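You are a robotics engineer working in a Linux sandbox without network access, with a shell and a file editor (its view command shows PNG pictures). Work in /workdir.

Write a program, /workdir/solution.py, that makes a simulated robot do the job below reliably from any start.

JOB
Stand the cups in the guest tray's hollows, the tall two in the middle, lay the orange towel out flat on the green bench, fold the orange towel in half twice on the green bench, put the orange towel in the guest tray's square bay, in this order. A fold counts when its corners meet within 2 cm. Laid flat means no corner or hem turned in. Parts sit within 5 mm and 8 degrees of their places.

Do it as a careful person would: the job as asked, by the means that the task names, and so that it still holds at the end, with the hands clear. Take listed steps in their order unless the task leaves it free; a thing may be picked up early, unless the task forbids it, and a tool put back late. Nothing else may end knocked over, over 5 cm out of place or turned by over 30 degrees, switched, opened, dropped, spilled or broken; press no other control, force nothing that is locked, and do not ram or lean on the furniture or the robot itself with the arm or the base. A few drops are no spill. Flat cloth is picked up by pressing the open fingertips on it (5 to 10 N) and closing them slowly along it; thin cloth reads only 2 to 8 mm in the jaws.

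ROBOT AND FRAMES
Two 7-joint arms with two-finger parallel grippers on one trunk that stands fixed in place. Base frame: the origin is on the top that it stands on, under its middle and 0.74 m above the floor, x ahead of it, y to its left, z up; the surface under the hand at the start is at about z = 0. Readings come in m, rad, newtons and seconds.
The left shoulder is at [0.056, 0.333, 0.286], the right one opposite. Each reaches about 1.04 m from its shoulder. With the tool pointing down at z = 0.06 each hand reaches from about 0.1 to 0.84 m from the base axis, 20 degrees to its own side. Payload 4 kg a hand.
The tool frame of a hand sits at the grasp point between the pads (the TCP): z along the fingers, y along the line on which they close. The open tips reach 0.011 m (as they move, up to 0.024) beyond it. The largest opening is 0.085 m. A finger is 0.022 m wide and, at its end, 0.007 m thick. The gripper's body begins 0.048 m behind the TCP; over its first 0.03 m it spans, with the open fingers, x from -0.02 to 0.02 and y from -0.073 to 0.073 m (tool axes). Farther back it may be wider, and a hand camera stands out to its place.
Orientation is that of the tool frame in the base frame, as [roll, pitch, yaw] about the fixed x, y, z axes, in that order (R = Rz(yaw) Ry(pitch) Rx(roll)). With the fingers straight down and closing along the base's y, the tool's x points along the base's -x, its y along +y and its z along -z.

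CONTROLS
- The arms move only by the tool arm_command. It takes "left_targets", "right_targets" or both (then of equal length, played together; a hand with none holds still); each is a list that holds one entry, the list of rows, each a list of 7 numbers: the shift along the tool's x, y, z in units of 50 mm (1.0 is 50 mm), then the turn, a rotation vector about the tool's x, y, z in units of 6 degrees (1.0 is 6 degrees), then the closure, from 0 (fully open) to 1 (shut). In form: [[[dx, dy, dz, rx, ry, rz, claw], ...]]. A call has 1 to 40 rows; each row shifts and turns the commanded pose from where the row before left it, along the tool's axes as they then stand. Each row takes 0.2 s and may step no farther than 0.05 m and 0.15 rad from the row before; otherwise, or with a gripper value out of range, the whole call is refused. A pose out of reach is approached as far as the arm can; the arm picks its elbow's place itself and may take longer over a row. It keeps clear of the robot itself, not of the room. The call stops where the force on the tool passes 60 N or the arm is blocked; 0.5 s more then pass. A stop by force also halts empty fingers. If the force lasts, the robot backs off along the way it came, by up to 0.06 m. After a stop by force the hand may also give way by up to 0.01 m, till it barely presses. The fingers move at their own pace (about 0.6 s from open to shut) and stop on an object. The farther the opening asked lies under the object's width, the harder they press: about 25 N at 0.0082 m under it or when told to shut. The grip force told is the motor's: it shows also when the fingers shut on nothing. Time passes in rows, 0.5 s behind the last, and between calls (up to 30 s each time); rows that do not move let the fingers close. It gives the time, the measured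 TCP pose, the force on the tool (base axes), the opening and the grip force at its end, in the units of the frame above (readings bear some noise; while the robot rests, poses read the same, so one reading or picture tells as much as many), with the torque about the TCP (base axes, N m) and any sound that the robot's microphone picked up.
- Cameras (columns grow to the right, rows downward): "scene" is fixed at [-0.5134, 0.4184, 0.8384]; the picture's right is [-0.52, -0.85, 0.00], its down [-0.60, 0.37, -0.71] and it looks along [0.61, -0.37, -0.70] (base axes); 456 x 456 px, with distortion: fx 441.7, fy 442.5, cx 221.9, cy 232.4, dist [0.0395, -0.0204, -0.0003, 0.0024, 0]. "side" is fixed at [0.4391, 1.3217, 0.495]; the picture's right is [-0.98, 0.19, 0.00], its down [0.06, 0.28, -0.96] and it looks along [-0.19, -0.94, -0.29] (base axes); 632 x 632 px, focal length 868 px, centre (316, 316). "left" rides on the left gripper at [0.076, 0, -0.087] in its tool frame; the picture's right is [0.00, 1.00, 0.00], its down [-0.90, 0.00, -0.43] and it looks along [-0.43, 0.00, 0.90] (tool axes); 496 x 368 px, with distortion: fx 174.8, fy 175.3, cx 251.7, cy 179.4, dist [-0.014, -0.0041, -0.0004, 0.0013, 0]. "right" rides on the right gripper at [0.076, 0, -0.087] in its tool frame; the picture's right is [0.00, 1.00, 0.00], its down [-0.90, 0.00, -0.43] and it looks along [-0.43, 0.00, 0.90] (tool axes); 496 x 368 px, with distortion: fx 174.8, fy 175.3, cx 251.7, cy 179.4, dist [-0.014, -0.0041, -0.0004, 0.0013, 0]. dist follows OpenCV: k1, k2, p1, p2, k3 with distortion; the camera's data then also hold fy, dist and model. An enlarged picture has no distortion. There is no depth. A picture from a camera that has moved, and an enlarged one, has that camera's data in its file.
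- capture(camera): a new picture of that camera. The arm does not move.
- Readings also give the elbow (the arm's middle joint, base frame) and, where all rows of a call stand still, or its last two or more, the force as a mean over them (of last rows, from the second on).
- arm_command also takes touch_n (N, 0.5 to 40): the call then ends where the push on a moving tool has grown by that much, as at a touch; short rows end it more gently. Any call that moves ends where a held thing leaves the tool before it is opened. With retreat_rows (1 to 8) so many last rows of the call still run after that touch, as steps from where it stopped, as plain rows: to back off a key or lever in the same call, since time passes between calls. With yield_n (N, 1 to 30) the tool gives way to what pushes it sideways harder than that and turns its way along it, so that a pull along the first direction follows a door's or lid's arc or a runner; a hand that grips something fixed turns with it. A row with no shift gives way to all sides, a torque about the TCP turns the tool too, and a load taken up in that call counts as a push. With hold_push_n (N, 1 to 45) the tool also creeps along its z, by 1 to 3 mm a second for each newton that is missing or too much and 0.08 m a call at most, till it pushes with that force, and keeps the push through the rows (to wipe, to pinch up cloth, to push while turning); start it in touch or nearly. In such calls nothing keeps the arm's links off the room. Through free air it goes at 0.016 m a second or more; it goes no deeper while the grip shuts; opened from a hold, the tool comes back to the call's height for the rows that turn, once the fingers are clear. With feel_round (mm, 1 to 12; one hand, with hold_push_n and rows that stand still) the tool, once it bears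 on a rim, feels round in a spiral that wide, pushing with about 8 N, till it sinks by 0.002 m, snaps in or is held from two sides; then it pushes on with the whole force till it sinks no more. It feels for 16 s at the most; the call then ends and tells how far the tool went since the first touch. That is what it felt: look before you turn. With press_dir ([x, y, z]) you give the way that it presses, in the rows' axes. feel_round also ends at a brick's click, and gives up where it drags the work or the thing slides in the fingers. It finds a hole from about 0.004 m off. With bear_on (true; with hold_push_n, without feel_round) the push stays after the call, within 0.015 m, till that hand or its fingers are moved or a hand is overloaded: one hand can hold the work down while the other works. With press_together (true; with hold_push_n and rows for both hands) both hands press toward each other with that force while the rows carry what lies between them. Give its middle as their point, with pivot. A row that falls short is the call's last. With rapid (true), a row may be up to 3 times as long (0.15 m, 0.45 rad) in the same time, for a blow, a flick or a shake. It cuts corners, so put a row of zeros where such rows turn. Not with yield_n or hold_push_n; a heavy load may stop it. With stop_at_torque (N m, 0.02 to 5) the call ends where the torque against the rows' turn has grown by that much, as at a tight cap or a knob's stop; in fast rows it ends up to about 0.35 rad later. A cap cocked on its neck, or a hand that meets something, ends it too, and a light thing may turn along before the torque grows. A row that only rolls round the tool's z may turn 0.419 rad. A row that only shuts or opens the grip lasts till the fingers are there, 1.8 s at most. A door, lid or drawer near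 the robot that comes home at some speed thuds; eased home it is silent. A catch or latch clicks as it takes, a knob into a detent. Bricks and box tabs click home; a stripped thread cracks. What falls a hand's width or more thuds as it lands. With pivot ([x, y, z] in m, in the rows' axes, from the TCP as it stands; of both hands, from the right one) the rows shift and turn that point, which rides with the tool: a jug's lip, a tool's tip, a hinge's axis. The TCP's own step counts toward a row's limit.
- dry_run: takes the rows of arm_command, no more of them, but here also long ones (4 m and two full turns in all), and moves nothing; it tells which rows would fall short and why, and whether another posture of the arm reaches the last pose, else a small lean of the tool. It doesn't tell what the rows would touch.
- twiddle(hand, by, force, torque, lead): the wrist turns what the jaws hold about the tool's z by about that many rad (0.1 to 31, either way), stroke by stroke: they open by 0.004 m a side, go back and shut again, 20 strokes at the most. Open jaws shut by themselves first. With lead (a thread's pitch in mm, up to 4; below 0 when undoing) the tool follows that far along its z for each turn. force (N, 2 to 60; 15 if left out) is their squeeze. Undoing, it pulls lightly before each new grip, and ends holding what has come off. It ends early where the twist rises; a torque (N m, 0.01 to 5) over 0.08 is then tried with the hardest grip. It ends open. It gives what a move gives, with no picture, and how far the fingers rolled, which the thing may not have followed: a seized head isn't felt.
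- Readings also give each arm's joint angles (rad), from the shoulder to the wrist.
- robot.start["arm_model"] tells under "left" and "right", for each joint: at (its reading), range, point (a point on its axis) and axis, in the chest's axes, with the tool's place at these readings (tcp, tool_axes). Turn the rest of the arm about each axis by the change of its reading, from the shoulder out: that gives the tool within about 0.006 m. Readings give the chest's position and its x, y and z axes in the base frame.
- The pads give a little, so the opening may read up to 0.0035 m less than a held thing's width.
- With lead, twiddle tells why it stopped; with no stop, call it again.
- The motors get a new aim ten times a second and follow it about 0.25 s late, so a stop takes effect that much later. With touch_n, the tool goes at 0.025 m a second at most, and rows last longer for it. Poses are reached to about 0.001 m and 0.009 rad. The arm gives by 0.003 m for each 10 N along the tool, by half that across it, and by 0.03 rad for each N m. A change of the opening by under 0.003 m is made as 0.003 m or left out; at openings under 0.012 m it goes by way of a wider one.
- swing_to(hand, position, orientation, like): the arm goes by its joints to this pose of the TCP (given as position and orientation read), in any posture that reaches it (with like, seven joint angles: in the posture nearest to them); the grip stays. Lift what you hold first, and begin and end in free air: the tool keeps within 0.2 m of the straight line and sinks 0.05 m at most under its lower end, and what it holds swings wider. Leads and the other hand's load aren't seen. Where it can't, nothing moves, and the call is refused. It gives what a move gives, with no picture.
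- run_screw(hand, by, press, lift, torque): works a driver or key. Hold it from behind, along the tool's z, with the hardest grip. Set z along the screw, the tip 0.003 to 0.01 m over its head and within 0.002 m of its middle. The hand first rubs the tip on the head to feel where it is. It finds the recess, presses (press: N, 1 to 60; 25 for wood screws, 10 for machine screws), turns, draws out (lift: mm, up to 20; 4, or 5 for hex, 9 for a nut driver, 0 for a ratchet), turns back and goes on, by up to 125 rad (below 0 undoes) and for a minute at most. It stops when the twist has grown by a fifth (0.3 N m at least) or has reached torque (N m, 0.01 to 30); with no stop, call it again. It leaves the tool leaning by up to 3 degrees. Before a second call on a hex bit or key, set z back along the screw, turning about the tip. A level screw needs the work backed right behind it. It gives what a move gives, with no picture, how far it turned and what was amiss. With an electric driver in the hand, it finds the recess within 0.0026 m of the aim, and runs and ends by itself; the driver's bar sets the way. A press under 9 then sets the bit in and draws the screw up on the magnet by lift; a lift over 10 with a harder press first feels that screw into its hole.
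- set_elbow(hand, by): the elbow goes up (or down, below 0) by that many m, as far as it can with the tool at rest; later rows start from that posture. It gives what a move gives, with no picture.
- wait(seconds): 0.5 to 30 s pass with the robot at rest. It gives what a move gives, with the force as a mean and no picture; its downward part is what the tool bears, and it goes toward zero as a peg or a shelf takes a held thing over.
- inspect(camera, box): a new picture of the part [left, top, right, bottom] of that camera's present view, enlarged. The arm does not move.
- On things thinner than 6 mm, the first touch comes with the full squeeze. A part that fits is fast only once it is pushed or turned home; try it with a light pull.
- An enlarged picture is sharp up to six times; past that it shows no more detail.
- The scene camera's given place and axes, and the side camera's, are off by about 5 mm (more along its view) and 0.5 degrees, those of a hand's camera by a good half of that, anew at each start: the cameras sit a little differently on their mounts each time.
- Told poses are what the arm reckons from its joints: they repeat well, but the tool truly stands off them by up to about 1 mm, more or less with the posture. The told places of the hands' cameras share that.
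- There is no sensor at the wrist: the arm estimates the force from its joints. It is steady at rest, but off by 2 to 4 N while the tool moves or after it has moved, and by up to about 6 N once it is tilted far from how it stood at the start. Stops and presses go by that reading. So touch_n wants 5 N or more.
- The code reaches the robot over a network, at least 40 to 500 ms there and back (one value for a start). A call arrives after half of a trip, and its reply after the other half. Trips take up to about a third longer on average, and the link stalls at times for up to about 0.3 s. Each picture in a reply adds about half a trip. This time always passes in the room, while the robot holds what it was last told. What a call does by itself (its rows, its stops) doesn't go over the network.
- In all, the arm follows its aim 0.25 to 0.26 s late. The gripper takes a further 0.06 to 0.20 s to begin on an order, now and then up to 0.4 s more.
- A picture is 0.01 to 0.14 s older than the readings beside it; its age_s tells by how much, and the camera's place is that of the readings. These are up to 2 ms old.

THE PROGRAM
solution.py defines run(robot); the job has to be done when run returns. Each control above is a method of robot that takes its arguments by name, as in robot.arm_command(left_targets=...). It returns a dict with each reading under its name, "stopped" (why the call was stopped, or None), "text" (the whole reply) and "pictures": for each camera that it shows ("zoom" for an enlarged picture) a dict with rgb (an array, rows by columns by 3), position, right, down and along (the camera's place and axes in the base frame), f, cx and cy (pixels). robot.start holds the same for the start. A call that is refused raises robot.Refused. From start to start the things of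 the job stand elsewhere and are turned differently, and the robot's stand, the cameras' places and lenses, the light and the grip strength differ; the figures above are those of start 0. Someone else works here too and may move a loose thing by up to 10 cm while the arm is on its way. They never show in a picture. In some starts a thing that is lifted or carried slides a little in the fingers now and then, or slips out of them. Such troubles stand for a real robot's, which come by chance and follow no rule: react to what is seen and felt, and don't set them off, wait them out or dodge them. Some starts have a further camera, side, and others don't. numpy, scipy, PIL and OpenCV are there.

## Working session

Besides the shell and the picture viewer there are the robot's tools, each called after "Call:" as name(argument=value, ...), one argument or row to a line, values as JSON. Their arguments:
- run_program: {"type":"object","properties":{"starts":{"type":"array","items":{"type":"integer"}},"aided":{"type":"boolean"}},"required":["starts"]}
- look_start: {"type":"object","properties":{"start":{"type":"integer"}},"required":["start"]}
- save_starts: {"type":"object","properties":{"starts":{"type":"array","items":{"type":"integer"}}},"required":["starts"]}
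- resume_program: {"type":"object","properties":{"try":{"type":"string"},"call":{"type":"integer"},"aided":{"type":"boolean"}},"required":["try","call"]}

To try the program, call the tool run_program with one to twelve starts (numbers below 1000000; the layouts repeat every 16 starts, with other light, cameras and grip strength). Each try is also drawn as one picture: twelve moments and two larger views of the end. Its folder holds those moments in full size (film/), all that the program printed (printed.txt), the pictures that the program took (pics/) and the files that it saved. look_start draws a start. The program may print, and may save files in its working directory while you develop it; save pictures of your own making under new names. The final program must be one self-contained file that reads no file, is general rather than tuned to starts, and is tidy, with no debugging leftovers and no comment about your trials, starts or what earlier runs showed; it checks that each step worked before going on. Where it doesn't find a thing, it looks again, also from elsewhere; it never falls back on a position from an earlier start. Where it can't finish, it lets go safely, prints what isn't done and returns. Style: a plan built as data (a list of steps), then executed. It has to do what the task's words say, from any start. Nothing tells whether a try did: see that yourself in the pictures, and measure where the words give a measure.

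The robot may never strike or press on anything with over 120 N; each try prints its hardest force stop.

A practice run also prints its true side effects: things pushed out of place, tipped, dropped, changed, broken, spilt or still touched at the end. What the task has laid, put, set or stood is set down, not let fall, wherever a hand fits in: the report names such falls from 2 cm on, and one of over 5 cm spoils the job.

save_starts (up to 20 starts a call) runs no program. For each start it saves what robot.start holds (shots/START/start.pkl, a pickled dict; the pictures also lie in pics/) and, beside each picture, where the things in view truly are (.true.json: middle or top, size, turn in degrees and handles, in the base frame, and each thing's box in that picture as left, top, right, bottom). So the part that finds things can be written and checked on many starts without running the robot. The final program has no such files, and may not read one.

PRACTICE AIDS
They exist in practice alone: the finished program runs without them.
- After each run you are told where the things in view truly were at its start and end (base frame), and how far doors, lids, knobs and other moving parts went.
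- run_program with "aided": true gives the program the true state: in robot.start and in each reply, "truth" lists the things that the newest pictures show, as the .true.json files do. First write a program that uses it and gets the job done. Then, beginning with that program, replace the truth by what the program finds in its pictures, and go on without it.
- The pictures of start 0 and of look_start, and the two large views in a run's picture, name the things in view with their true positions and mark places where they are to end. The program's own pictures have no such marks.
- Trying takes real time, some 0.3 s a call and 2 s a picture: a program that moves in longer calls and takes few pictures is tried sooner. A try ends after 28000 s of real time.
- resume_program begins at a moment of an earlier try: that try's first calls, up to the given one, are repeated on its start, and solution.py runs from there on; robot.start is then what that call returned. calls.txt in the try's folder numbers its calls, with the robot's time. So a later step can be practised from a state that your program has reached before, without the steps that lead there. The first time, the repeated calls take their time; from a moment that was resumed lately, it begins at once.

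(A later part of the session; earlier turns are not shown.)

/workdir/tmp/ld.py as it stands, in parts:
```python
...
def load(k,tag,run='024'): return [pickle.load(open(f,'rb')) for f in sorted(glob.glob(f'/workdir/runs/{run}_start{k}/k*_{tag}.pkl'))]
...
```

View /workdir/tmp/m.png

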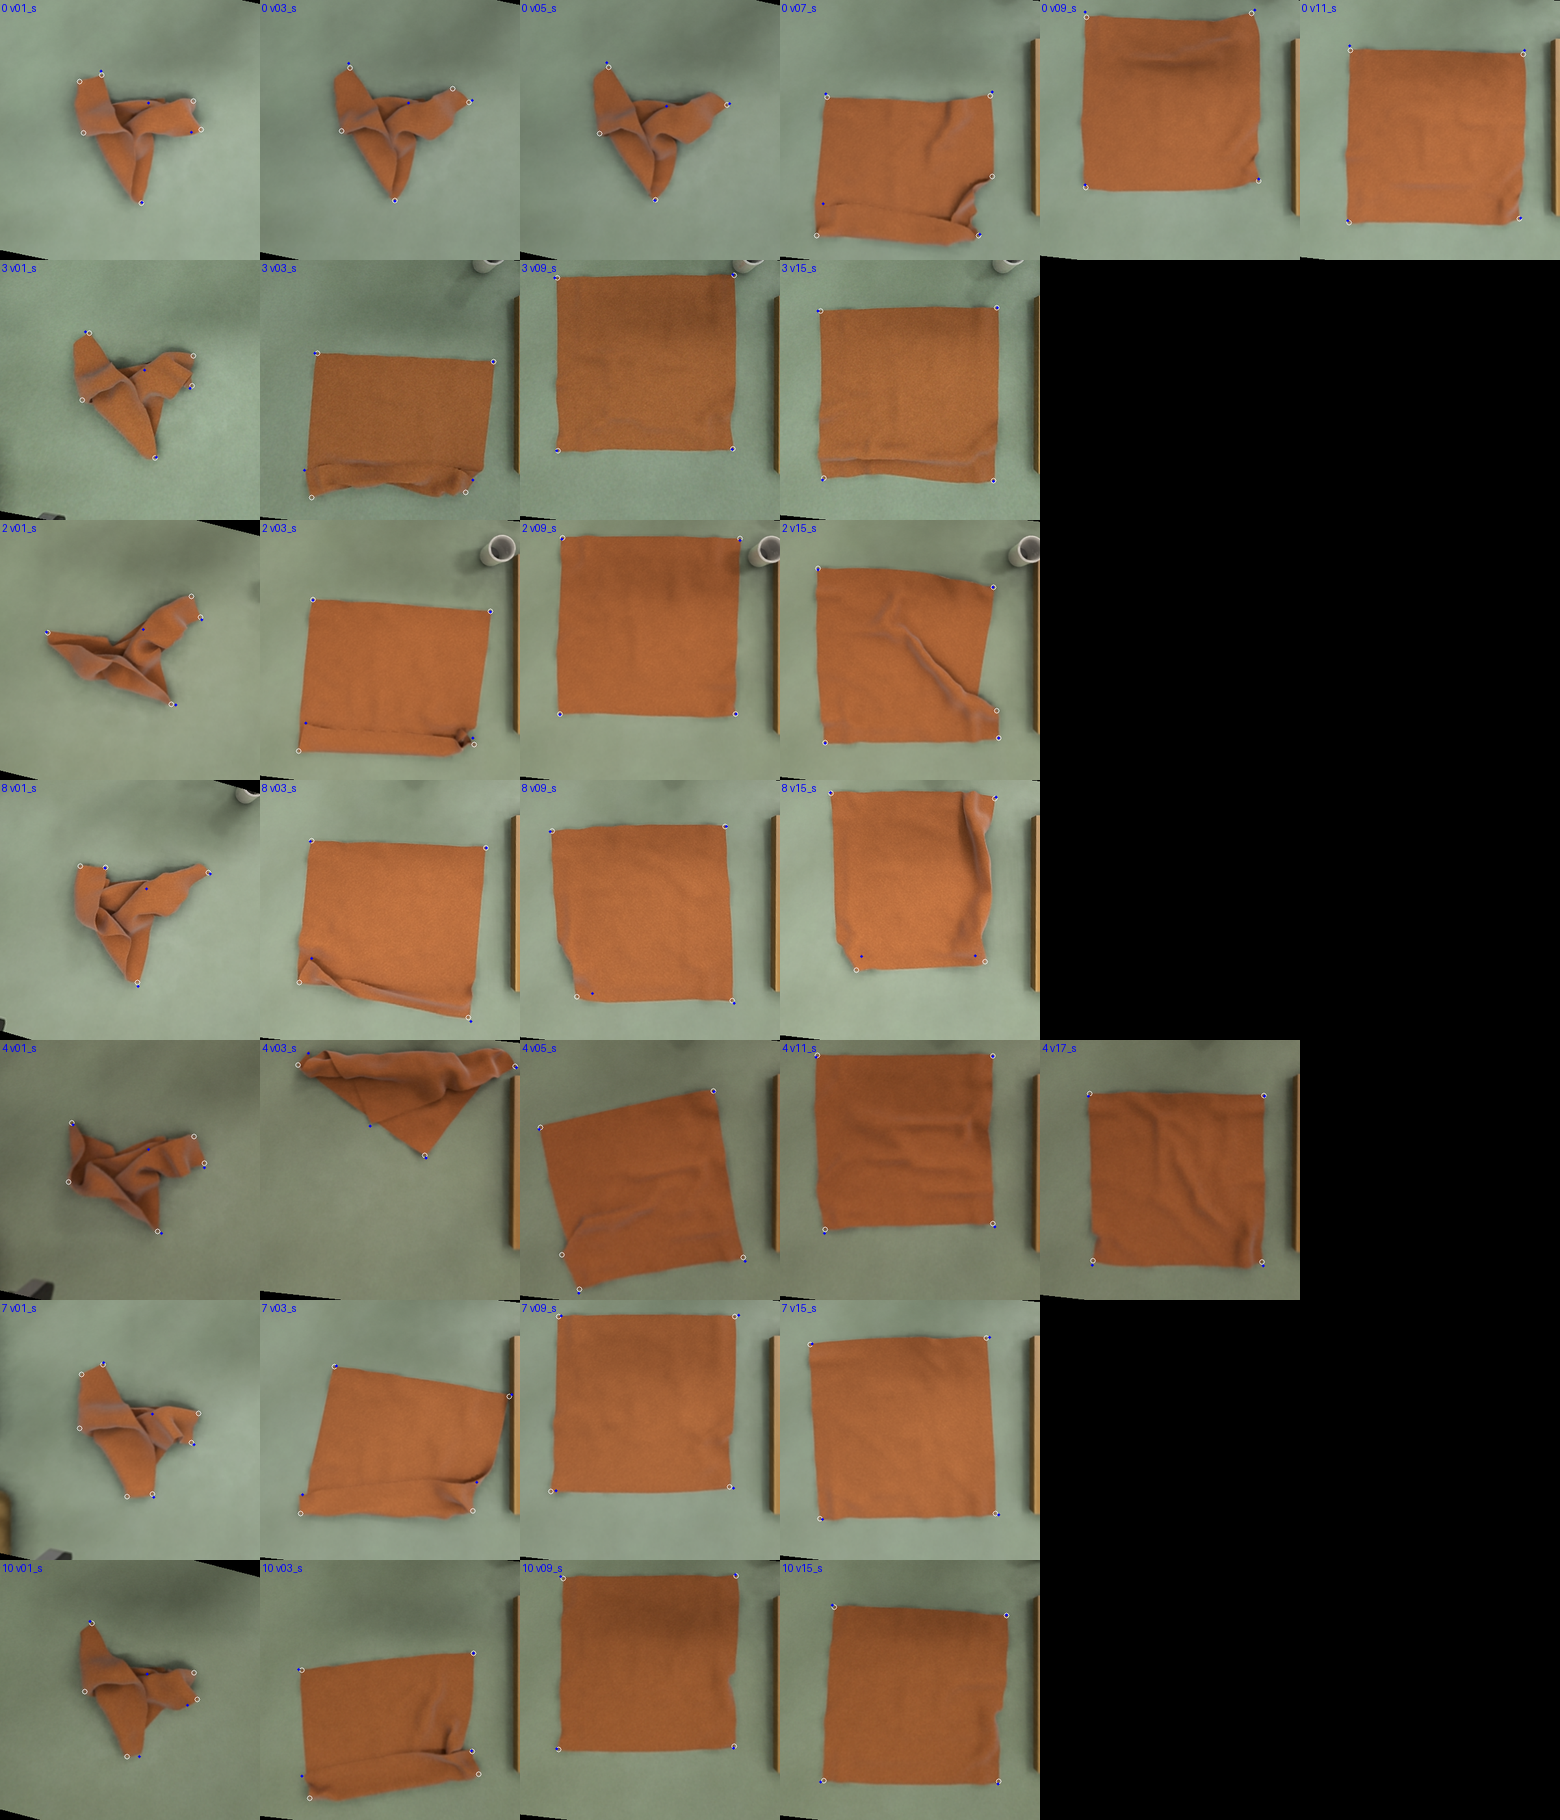

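```bash
cd /workdir; cat > dev/pm2.py <<'E'
import sys,glob
from PIL import Image,ImageDraw
run,ks,n,w=sys.argv[1],sys.argv[2].split(','),int(sys.argv[3]),int(sys.argv[4]); pat=sys.argv[5] if len(sys.argv)>5 else '*'; h=w*3//4
W=Image.new('RGB',(n*w,h*len(ks)))
for r,k in enumerate(ks):
    for i,f in enumerate(sorted(glob.glob(f'/workdir/runs/{run}_start{k}/p??_{pat}.png'))[:n]):
        im=Image.open(f).convert('RGB').rotate(180); im.thumbnail((w,h),Image.LANCZOS); ImageDraw.Draw(im).text((2,2),k+' '+f.split('/')[-1][:-4],fill=(0,0,255)); W.paste(im,(w*i,h*r))
W.save('/workdir/tmp/m.png')
E
python3 dev/pm2.py 028 3,7,13,2,14 4 420
```

```text
(no output)
```

View /workdir/tmp/m.png

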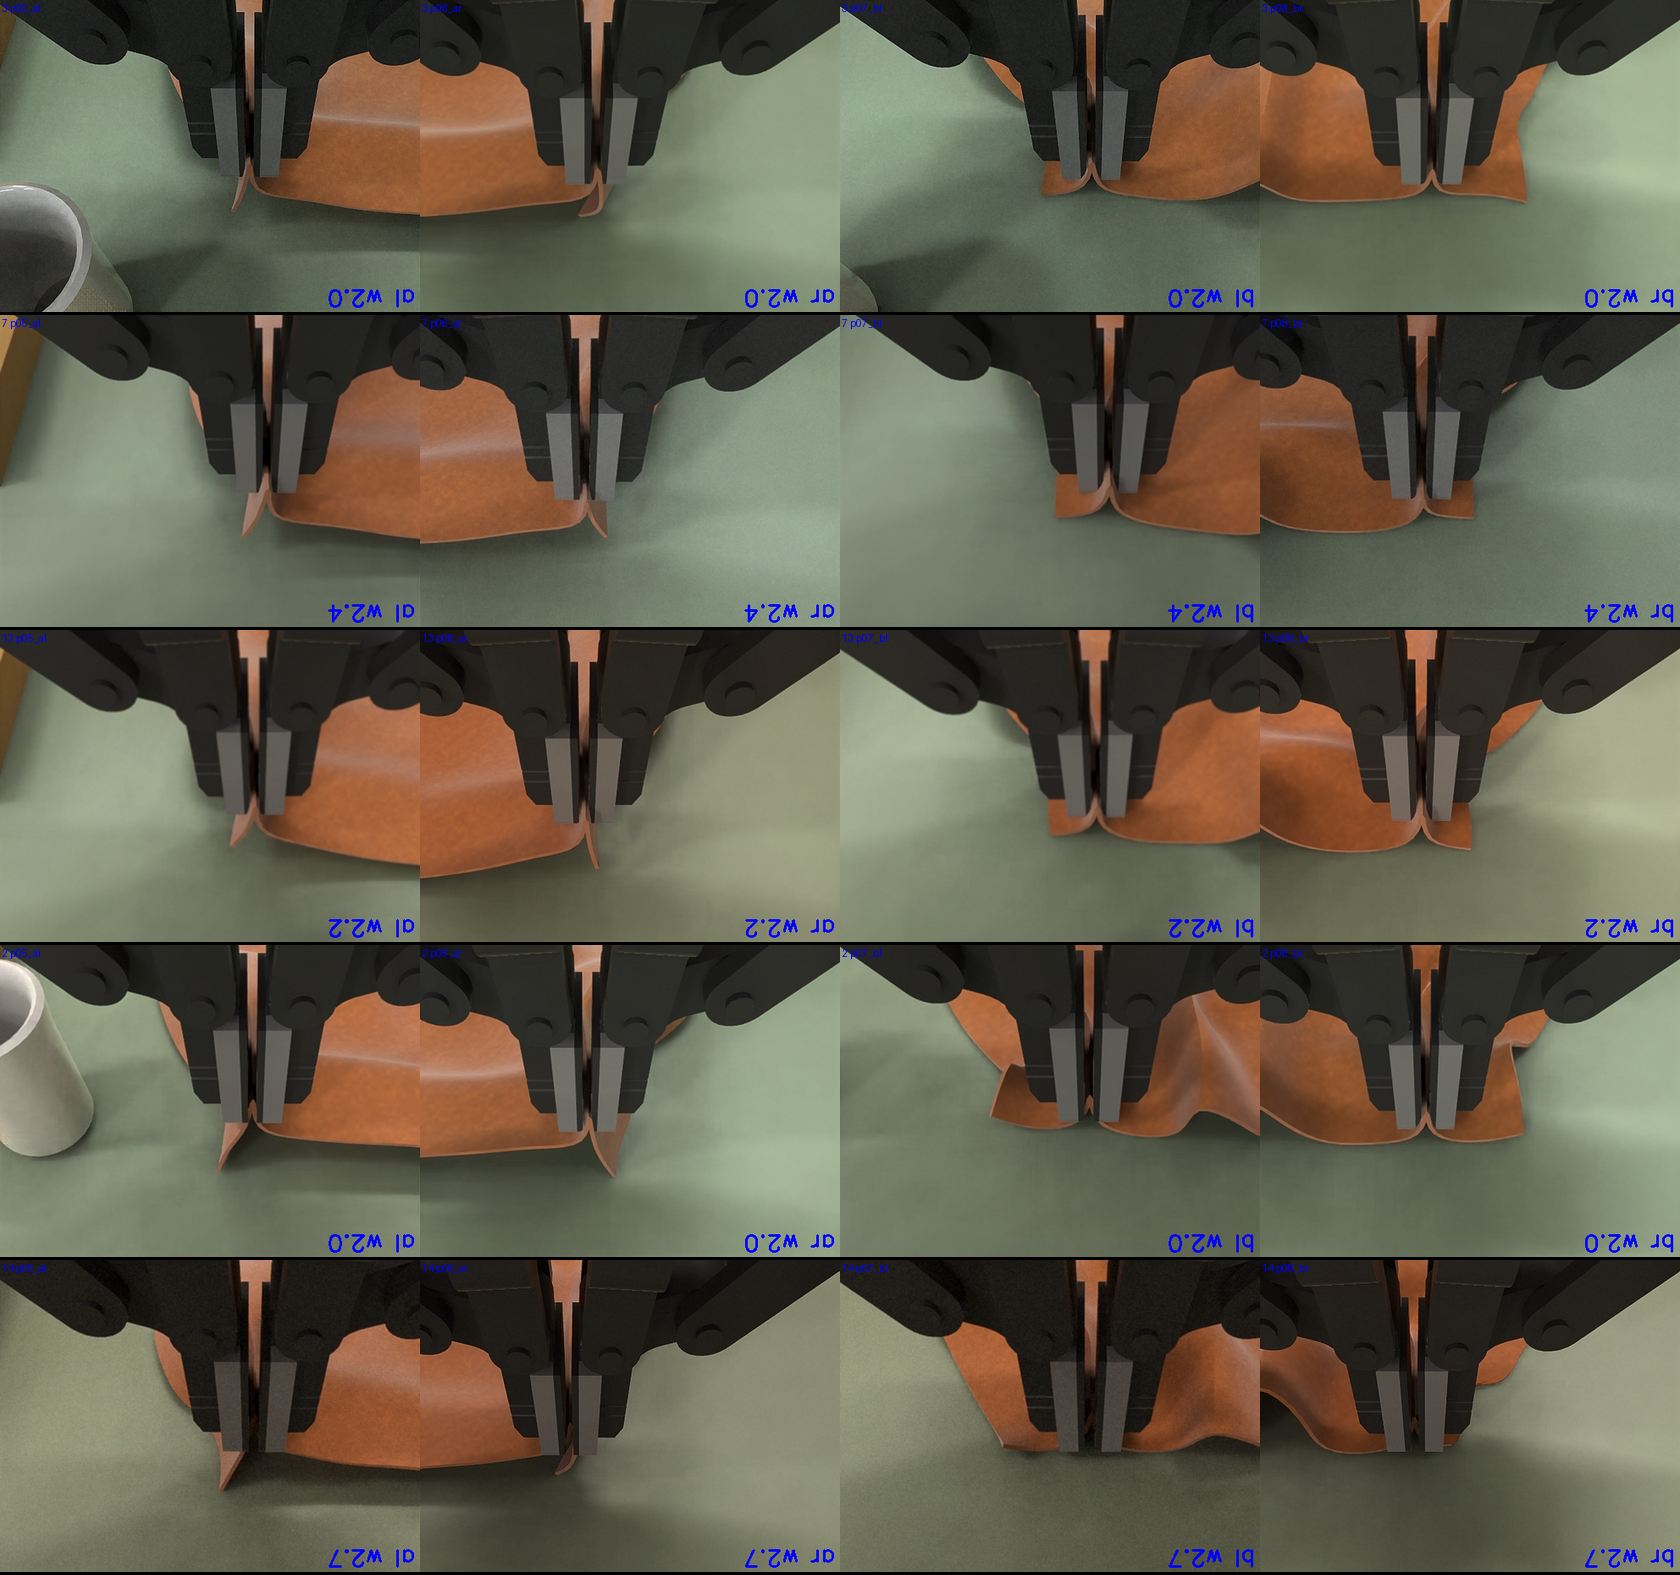

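```bash
cd /workdir; cat > dev/raw.py <<'E'
"""raw.py NCOLS W files... : montage of the raw zoom pictures in pkl files"""
import sys,pickle,glob
from PIL import Image,ImageDraw
n,w=int(sys.argv[1]),int(sys.argv[2]); fs=[g for f in sys.argv[3:] for g in sorted(glob.glob('/workdir/runs/'+f))]
W=Image.new('RGB',(n*w,w*3//4*((len(fs)+n-1)//n)))
for i,f in enumerate(fs):
    im=Image.fromarray(pickle.load(open(f,'rb'))['rgb']); im.thumbnail((w,w*3//4),Image.LANCZOS); ImageDraw.Draw(im).text((2,2),f.split('runs/')[1],fill=(0,0,255)); W.paste(im,(w*(i%n),w*3//4*(i//n)))
W.save('/workdir/tmp/m.png')
E
python3 - <<'E'
from PIL import Image,ImageDraw
import glob
rows=[('8',['v02_plan','v03_s','v09_s','v15_s']),('10',['v02_plan','v03_s','v09_s','v15_s']),('5',[f.split('/')[-1][:-4] for f in sorted(glob.glob('/workdir/runs/028_start5/v*_s.png'))][2:6])]
W=Image.new('RGB',(4*460,3*460))
for r,(k,fs) in enumerate(rows):
    for i,f in enumerate(fs):
        im=Image.open(f'/workdir/runs/028_start{k}/{f}.png').convert('RGB'); w=im.size[0]; q=120 if 'plan' in f else 190
        W.paste(im.crop((w//2-q,w//2-q,w//2+q,w//2+q)).resize((460,460),Image.LANCZOS),(460*i,460*r))
W.save('/workdir/tmp/m.png')
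E
grep TOWEL runs/028_start8/log.txt | head -12
```

```text
TOWEL s [[0.305, -0.062, 0.001], [0.328, -0.16, 0.001], [0.296, -0.224, 0.001], [0.478, -0.173, 0.006]] 0.25 0.067
TOWEL pinched [[0.299, -0.066, 0.005], [0.327, -0.163, 0.001], [0.321, -0.248, 0.009], [0.439, -0.182, 0.006]] 0.23 0.046
TOWEL released [[0.334, 0.068, 0.005], [0.324, -0.203, 0.001], [0.503, -0.202, 0.013], [0.601, 0.044, 0.001]] 0.88 0.021
TOWEL s [[0.334, 0.068, 0.005], [0.324, -0.203, 0.001], [0.504, -0.201, 0.017], [0.601, 0.044, 0.001]] 0.88 0.022
TOWEL pinched [[0.381, 0.069, 0.002], [0.321, -0.197, 0.001], [0.592, -0.218, 0.001], [0.564, 0.052, 0.001]] 0.88 0.036
TOWEL above [[0.569, 0.007, 0.003], [0.298, 0.039, 0.001], [0.303, -0.233, 0.001], [0.543, -0.134, 0.001]] 0.86 0.04
TOWEL down [[0.559, 0.0, 0.011], [0.298, 0.039, 0.001], [0.303, -0.233, 0.001], [0.534, -0.129, 0.001]] 0.82 0.024
TOWEL released [[0.573, 0.049, 0.003], [0.301, 0.037, 0.001], [0.309, -0.234, 0.001], [0.558, -0.169, 0.001]] 0.95 0.022
TOWEL s [[0.573, 0.049, 0.003], [0.301, 0.037, 0.001], [0.309, -0.234, 0.001], [0.558, -0.169, 0.001]] 0.95 0.022
TOWEL pinched [[0.567, 0.049, 0.003], [0.302, -0.009, 0.001], [0.306, -0.195, 0.008], [0.557, -0.169, 0.001]] 0.82 0.037
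TOWEL above [[0.498, 0.018, 0.001], [0.271, -0.002, 0.001], [0.264, -0.165, 0.002], [0.513, -0.165, 0.001]] 0.73 0.039
TOWEL down [[0.498, 0.018, 0.001], [0.276, 0.007, 0.001], [0.272, -0.163, 0.009], [0.513, -0.165, 0.001]] 0.7 0.039
```

View /workdir/tmp/m.png

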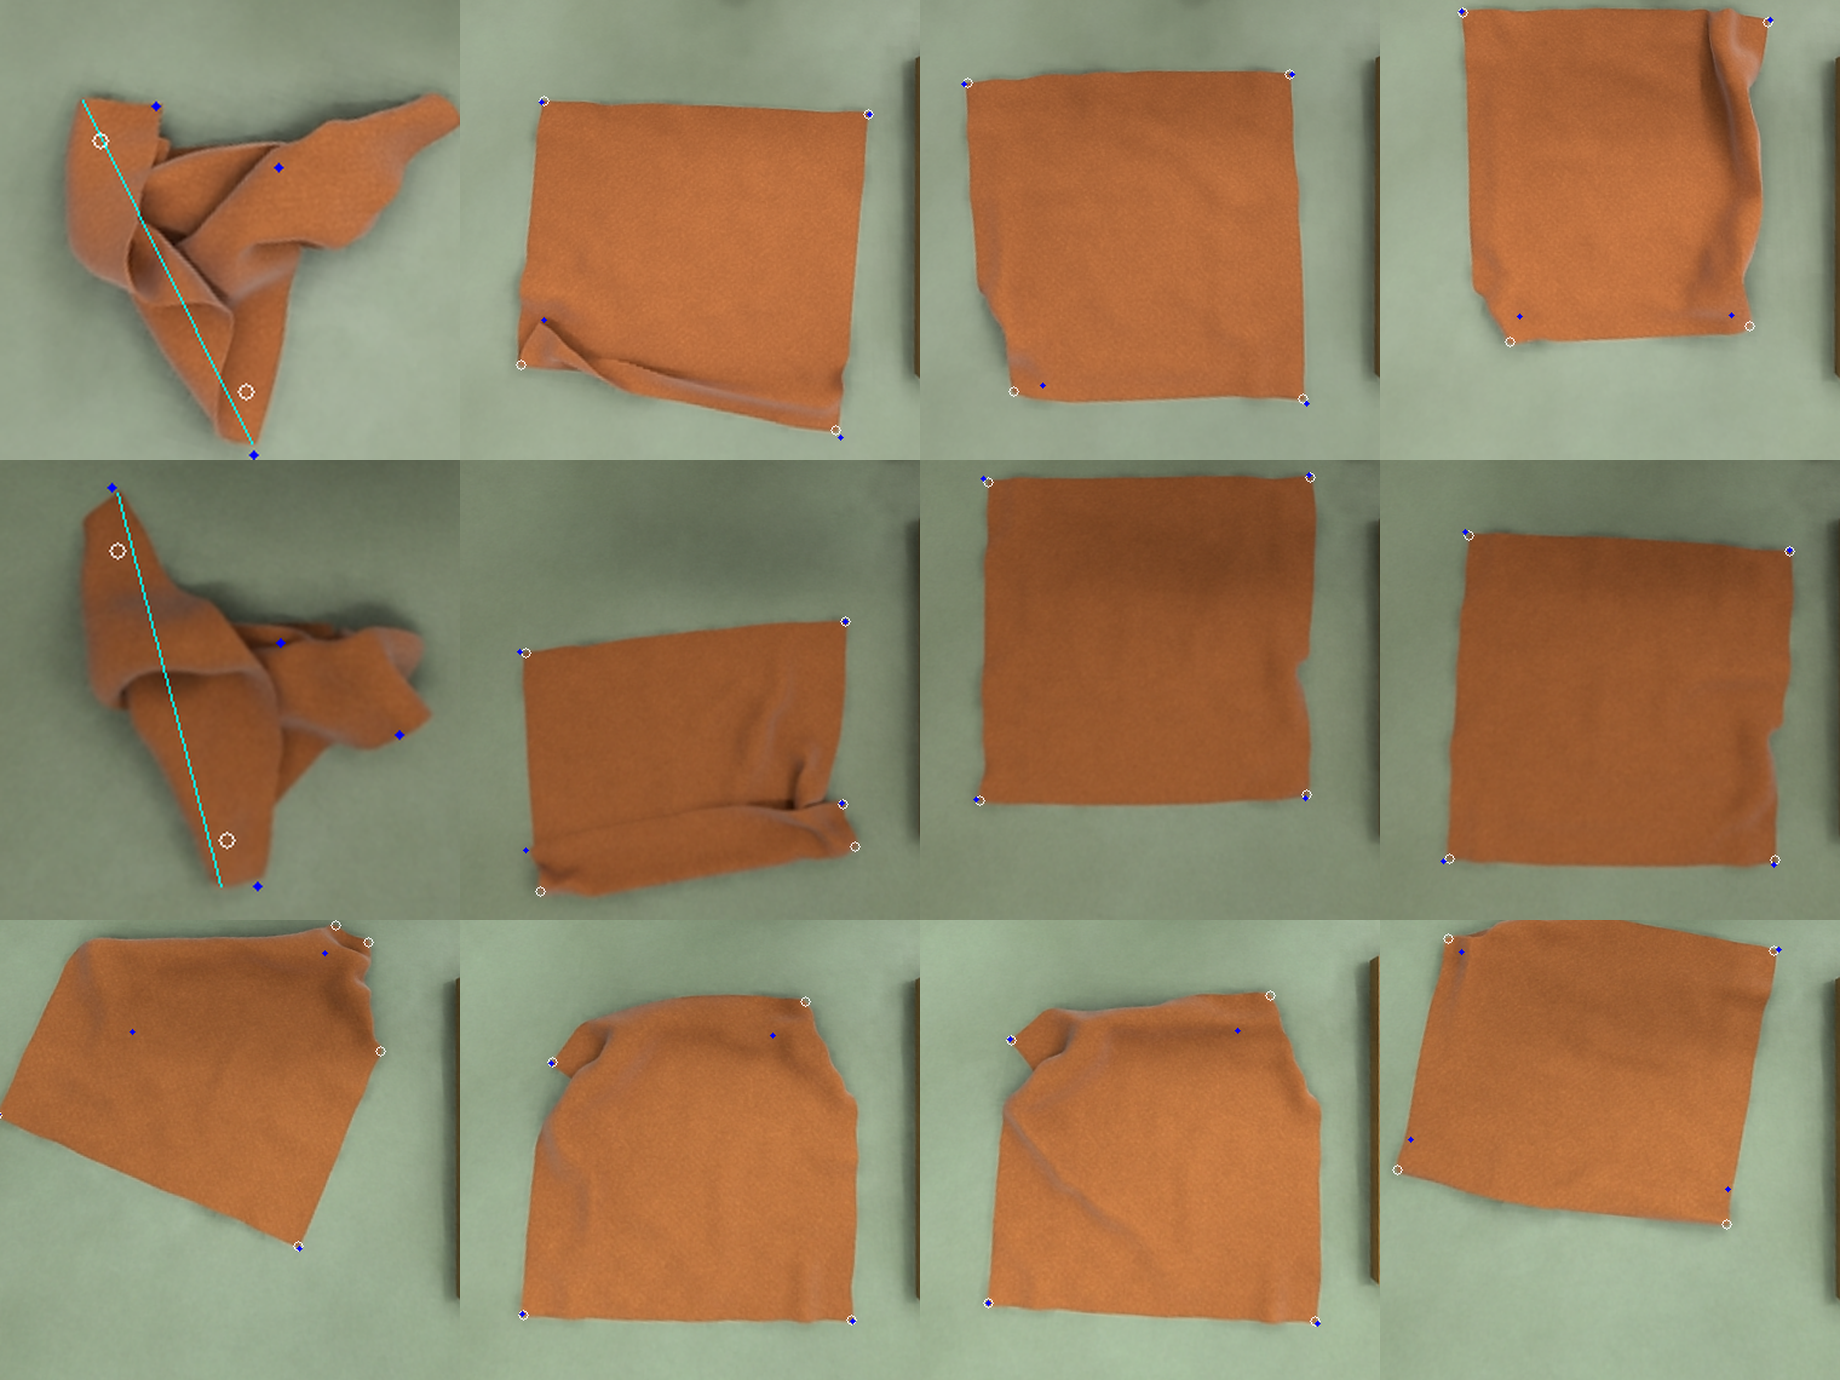

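```bash
cd /workdir; python3 - <<'E'
from PIL import Image,ImageDraw
import glob,pickle,numpy as np
src={}
for run in ('028','025'):
    for d in glob.glob(f'/workdir/runs/{run}_start*'):
        src.setdefault(int(d.split('start')[1])%16,d)
S=440; W=Image.new('RGB',(4*S,4*S))
for k,d in sorted(src.items()):
    fs=sorted(glob.glob(d+'/v*.png')); f=fs[1] if 'plan' in fs[1] else fs[0]
    im=Image.open(f).convert('RGB'); w=im.size[0]; q=135
    im=im.crop((w//2-q,w//2-q,w//2+q,w//2+q)).resize((S,S),Image.LANCZOS); dr=ImageDraw.Draw(im); dr.text((2,2),d.split('/')[-1],fill=(0,0,255))
    D=pickle.load(open(f[:-3]+'pkl','rb'))
    for i,c in enumerate(D['truth']['own_corners']):
        p=((np.array(c[:2])-D['origin'])*1000-(w//2-q))*S/(2*q); dr.text((p[1]+5,p[0]),f'{i} z{c[2]*1e3:.0f}',fill=(0,0,255))
    W.paste(im,(S*(k%4),S*(k//4)))
W.save('/workdir/tmp/m.png')
E
```

```text
(no output)
```

View /workdir/tmp/m.png

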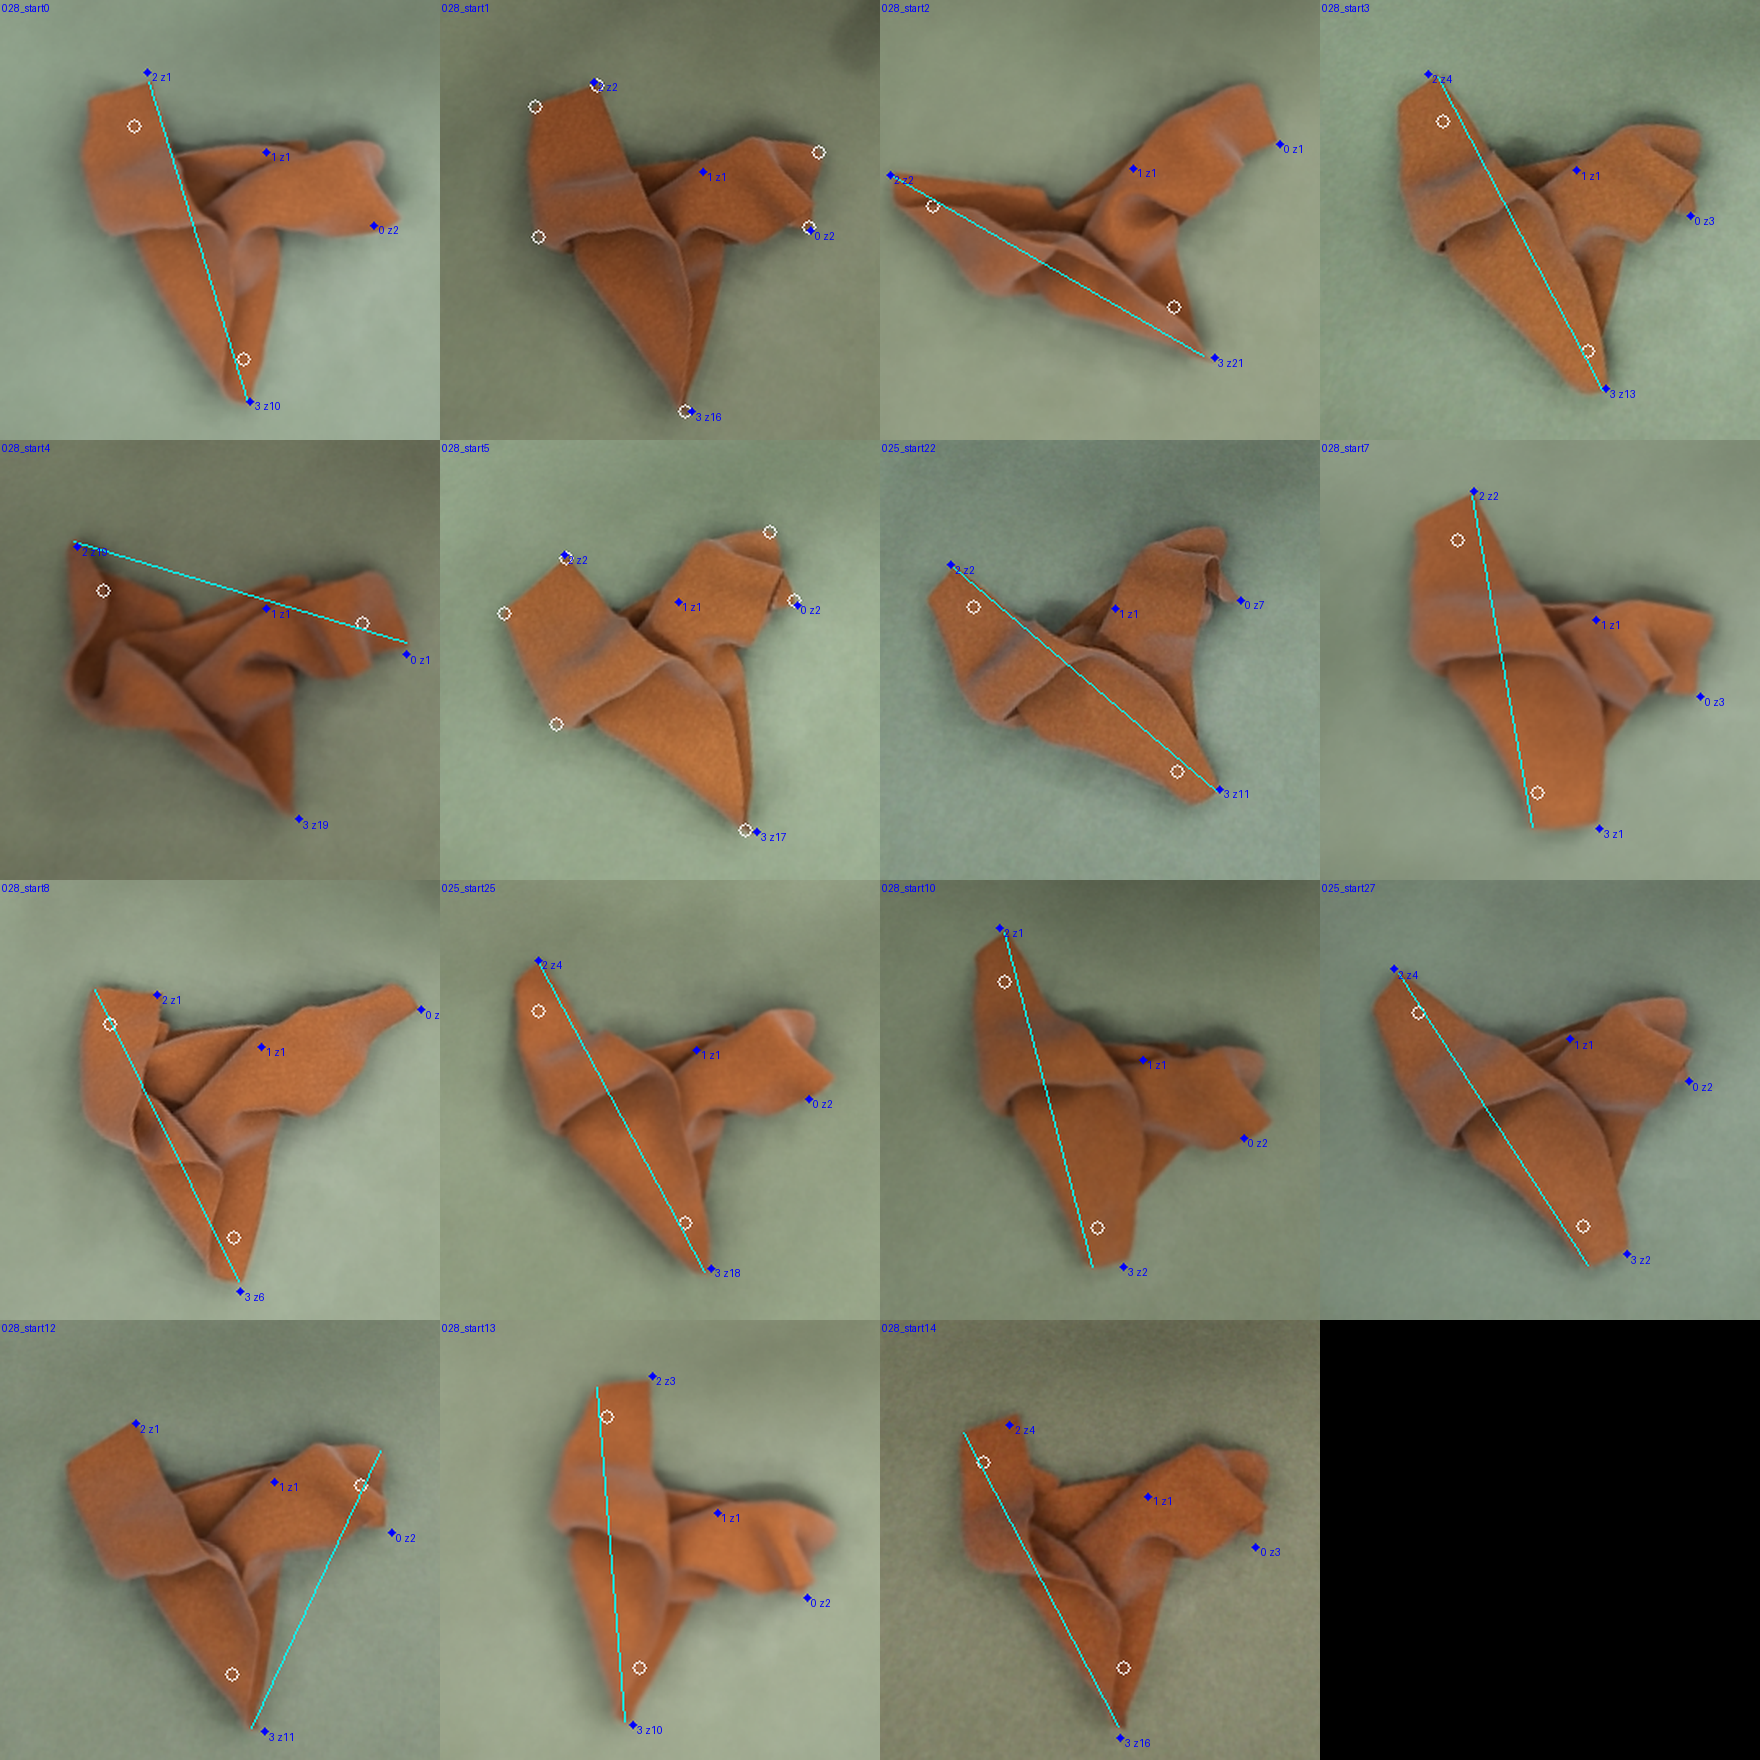

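```bash
cd /workdir; cat dev/fake.py; cat dev/off5.py; cat dev/passes.py
```

```text
"""A kinematics-free stand-in for the robot, to catch plain bugs before a run."""
import pickle,numpy as np,sys,os,json
from scipy.spatial.transform import Rotation as R
class Refused(Exception): pass
class Fake:
    Refused=Refused
    def __init__(s,k,views=()):
        s.start=pickle.load(open(f'/workdir/shots/{k}/start.pkl','rb')); s.st={k:v for k,v in s.start.items() if k!='pictures'}; s.views=list(views); s.t=0
    def reply(s,**k): return {**s.st,'stopped':None,'text':'','t':round(s.t,1),'pictures':{},**k}
    def arm_command(s,left_targets=None,right_targets=None,**o):
        if left_targets and right_targets: assert len(left_targets[0])==len(right_targets[0])
        for h,T in(('left',left_targets),('right',right_targets)):
            if not T: continue
            assert 1<=len(T[0])<=40
            p=np.array(s.st[h+'_position']); A=R.from_euler('xyz',s.st[h+'_orientation'])
            for n,r in enumerate(T[0]):
                if o.get('touch_n') and n>4: break
                assert np.linalg.norm(r[:3])<=1.0 and np.linalg.norm(r[3:6])*np.radians(6)<=0.15,(r,)
                p=p+A.apply(np.array(r[:3])*0.05); y0=A.as_euler('ZYX')[0]; A=A*R.from_rotvec(np.radians(6)*np.array(r[3:6]))
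            s.st[h+'_position']=p.tolist(); s.st[h+'_orientation']=A.as_euler('xyz').tolist(); s.st[h+'_width']=max(0.085*(1-r[6]),0.009); q=list(s.st[h+'_joint angles']); q[4]=0
            sd=1 if h=='left' else -1; hd=np.arctan2(*(-A.as_matrix()[1::-1,0])); q[6]=np.pi-(sd*(hd-np.arctan2(p[1]-0.33*sd,p[0]-0.06)))%(2*np.pi); s.st[h+'_joint angles']=q
        s.t+=0.2*len((left_targets or right_targets)[0])+0.5
        return s.reply(stopped='touch' if o.get('touch_n') else None)
    def set_elbow(s,**k): return s.reply()
    def wait(s,**k): return s.reply()
    def swing_to(s,hand,position,orientation,like): s.st[hand+'_position']=position; s.st[hand+'_orientation']=orientation; s.st[hand+'_joint angles']=like; return s.reply()
    def capture(s,camera): return s.reply(pictures={camera:s.start['pictures'][camera]})
    def inspect(s,camera,box):
        d=pickle.load(open(s.views.pop(0),'rb'))
        if d.get('truth'): s.st['truth']=[d['truth']]
        return s.reply(pictures={'zoom':d})
import sys,os,glob,pickle,re,ast; sys.path[:0]=['/workdir','/workdir/dev']
import solution as S,numpy as np
for run in sys.argv[1:]:
  for f in sorted(glob.glob(f'/workdir/runs/{run}_start*/v*_fold1.pkl')):
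    d=pickle.load(open(f,'rb')); P=S.Picture(d); P.position,P.axes=d['used']; t=d['truth']; C=np.array(t['own_corners'])[:,:2]; c=np.array(t['centre'][:2])
    v=S.TopView(P,c,0.17,0.003); k=int(f.split('start')[1].split('/')[0]); S.TRAY.c=np.array({6:[.37,.23],9:[.37,.38],11:[.42,.28]}.get(k,[.42,.23]))
    o=S.find_towel(v,S.TRAY); a,b,c_,d_=S.sorted_quad(o.quad,S.X); e=S.unit((c_+d_-a-b)); i=np.argsort(C[:,1]); A,B=C[i[:2]].mean(0),C[i[2:]].mean(0)
    true=S.bearing(B-A)-np.pi/2; dg=lambda x:round(float(np.degrees(x-true)),1)
    L=open(os.path.dirname(f)+'/log.txt').read().split('\n'); g=[l for l in L if l.startswith('TOWEL fold2')]; F=np.array(ast.literal_eval(re.search(r'\[\[.*\]\]',g[0])[0]))[:,:2]; fan=(F[i[:2]].mean(0)-F[i[2:]].mean(0))*1e3
    off=np.array(ast.literal_eval([l for l in L if l.startswith('OFF')][0][4:]))
    print(f.split('/')[3],[l for l in L if l.startswith('VAR')][0][4:],'e',dg(S.bearing(e)),'near',dg(S.bearing(a-b)-np.pi/2),'far',dg(S.bearing(d_-c_)-np.pi/2),'true',round(float(np.degrees(true)),1),'pos',round(1e3*float((o.quad.mean(0)+off-(A+B)/2)@S.unit(B-A)),1),'trail-lead across',round(fan[0]),'along',round(fan[1]),[l for l in L if l.startswith('HELD')][-2])
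import sys,re,ast,glob,numpy as np
run=sys.argv[1]
for k in sys.argv[2].split(','):
    print('==',k); last=''
    for l in open(f'/workdir/runs/{run}_start{k}/log.txt'):
        if l.startswith('EDGE'):
            l=l.replace('np.float64','').replace('array','')
            P=re.findall(r'xy=\(\[(.*?)\]\).*?heading=\(?([-\d.e]+).*?lean=\(?([-\d.e]+)',l)
            print(' ',l.split()[1],*[f"{np.round([float(x) for x in p[0].split(',')],3).tolist()} h{np.degrees(float(p[1])):.0f} lean{np.degrees(float(p[2])):.0f} |" for p in P],end=' ')
        if l.startswith('HELD'): print(l.strip(),end=' ')
        if l.startswith('TOWEL released'): print('ends',re.findall(r'\| \w (\[.*?\])',last),'\n     ',l.strip()[15:])
        if l.startswith('  t'): last=l
```

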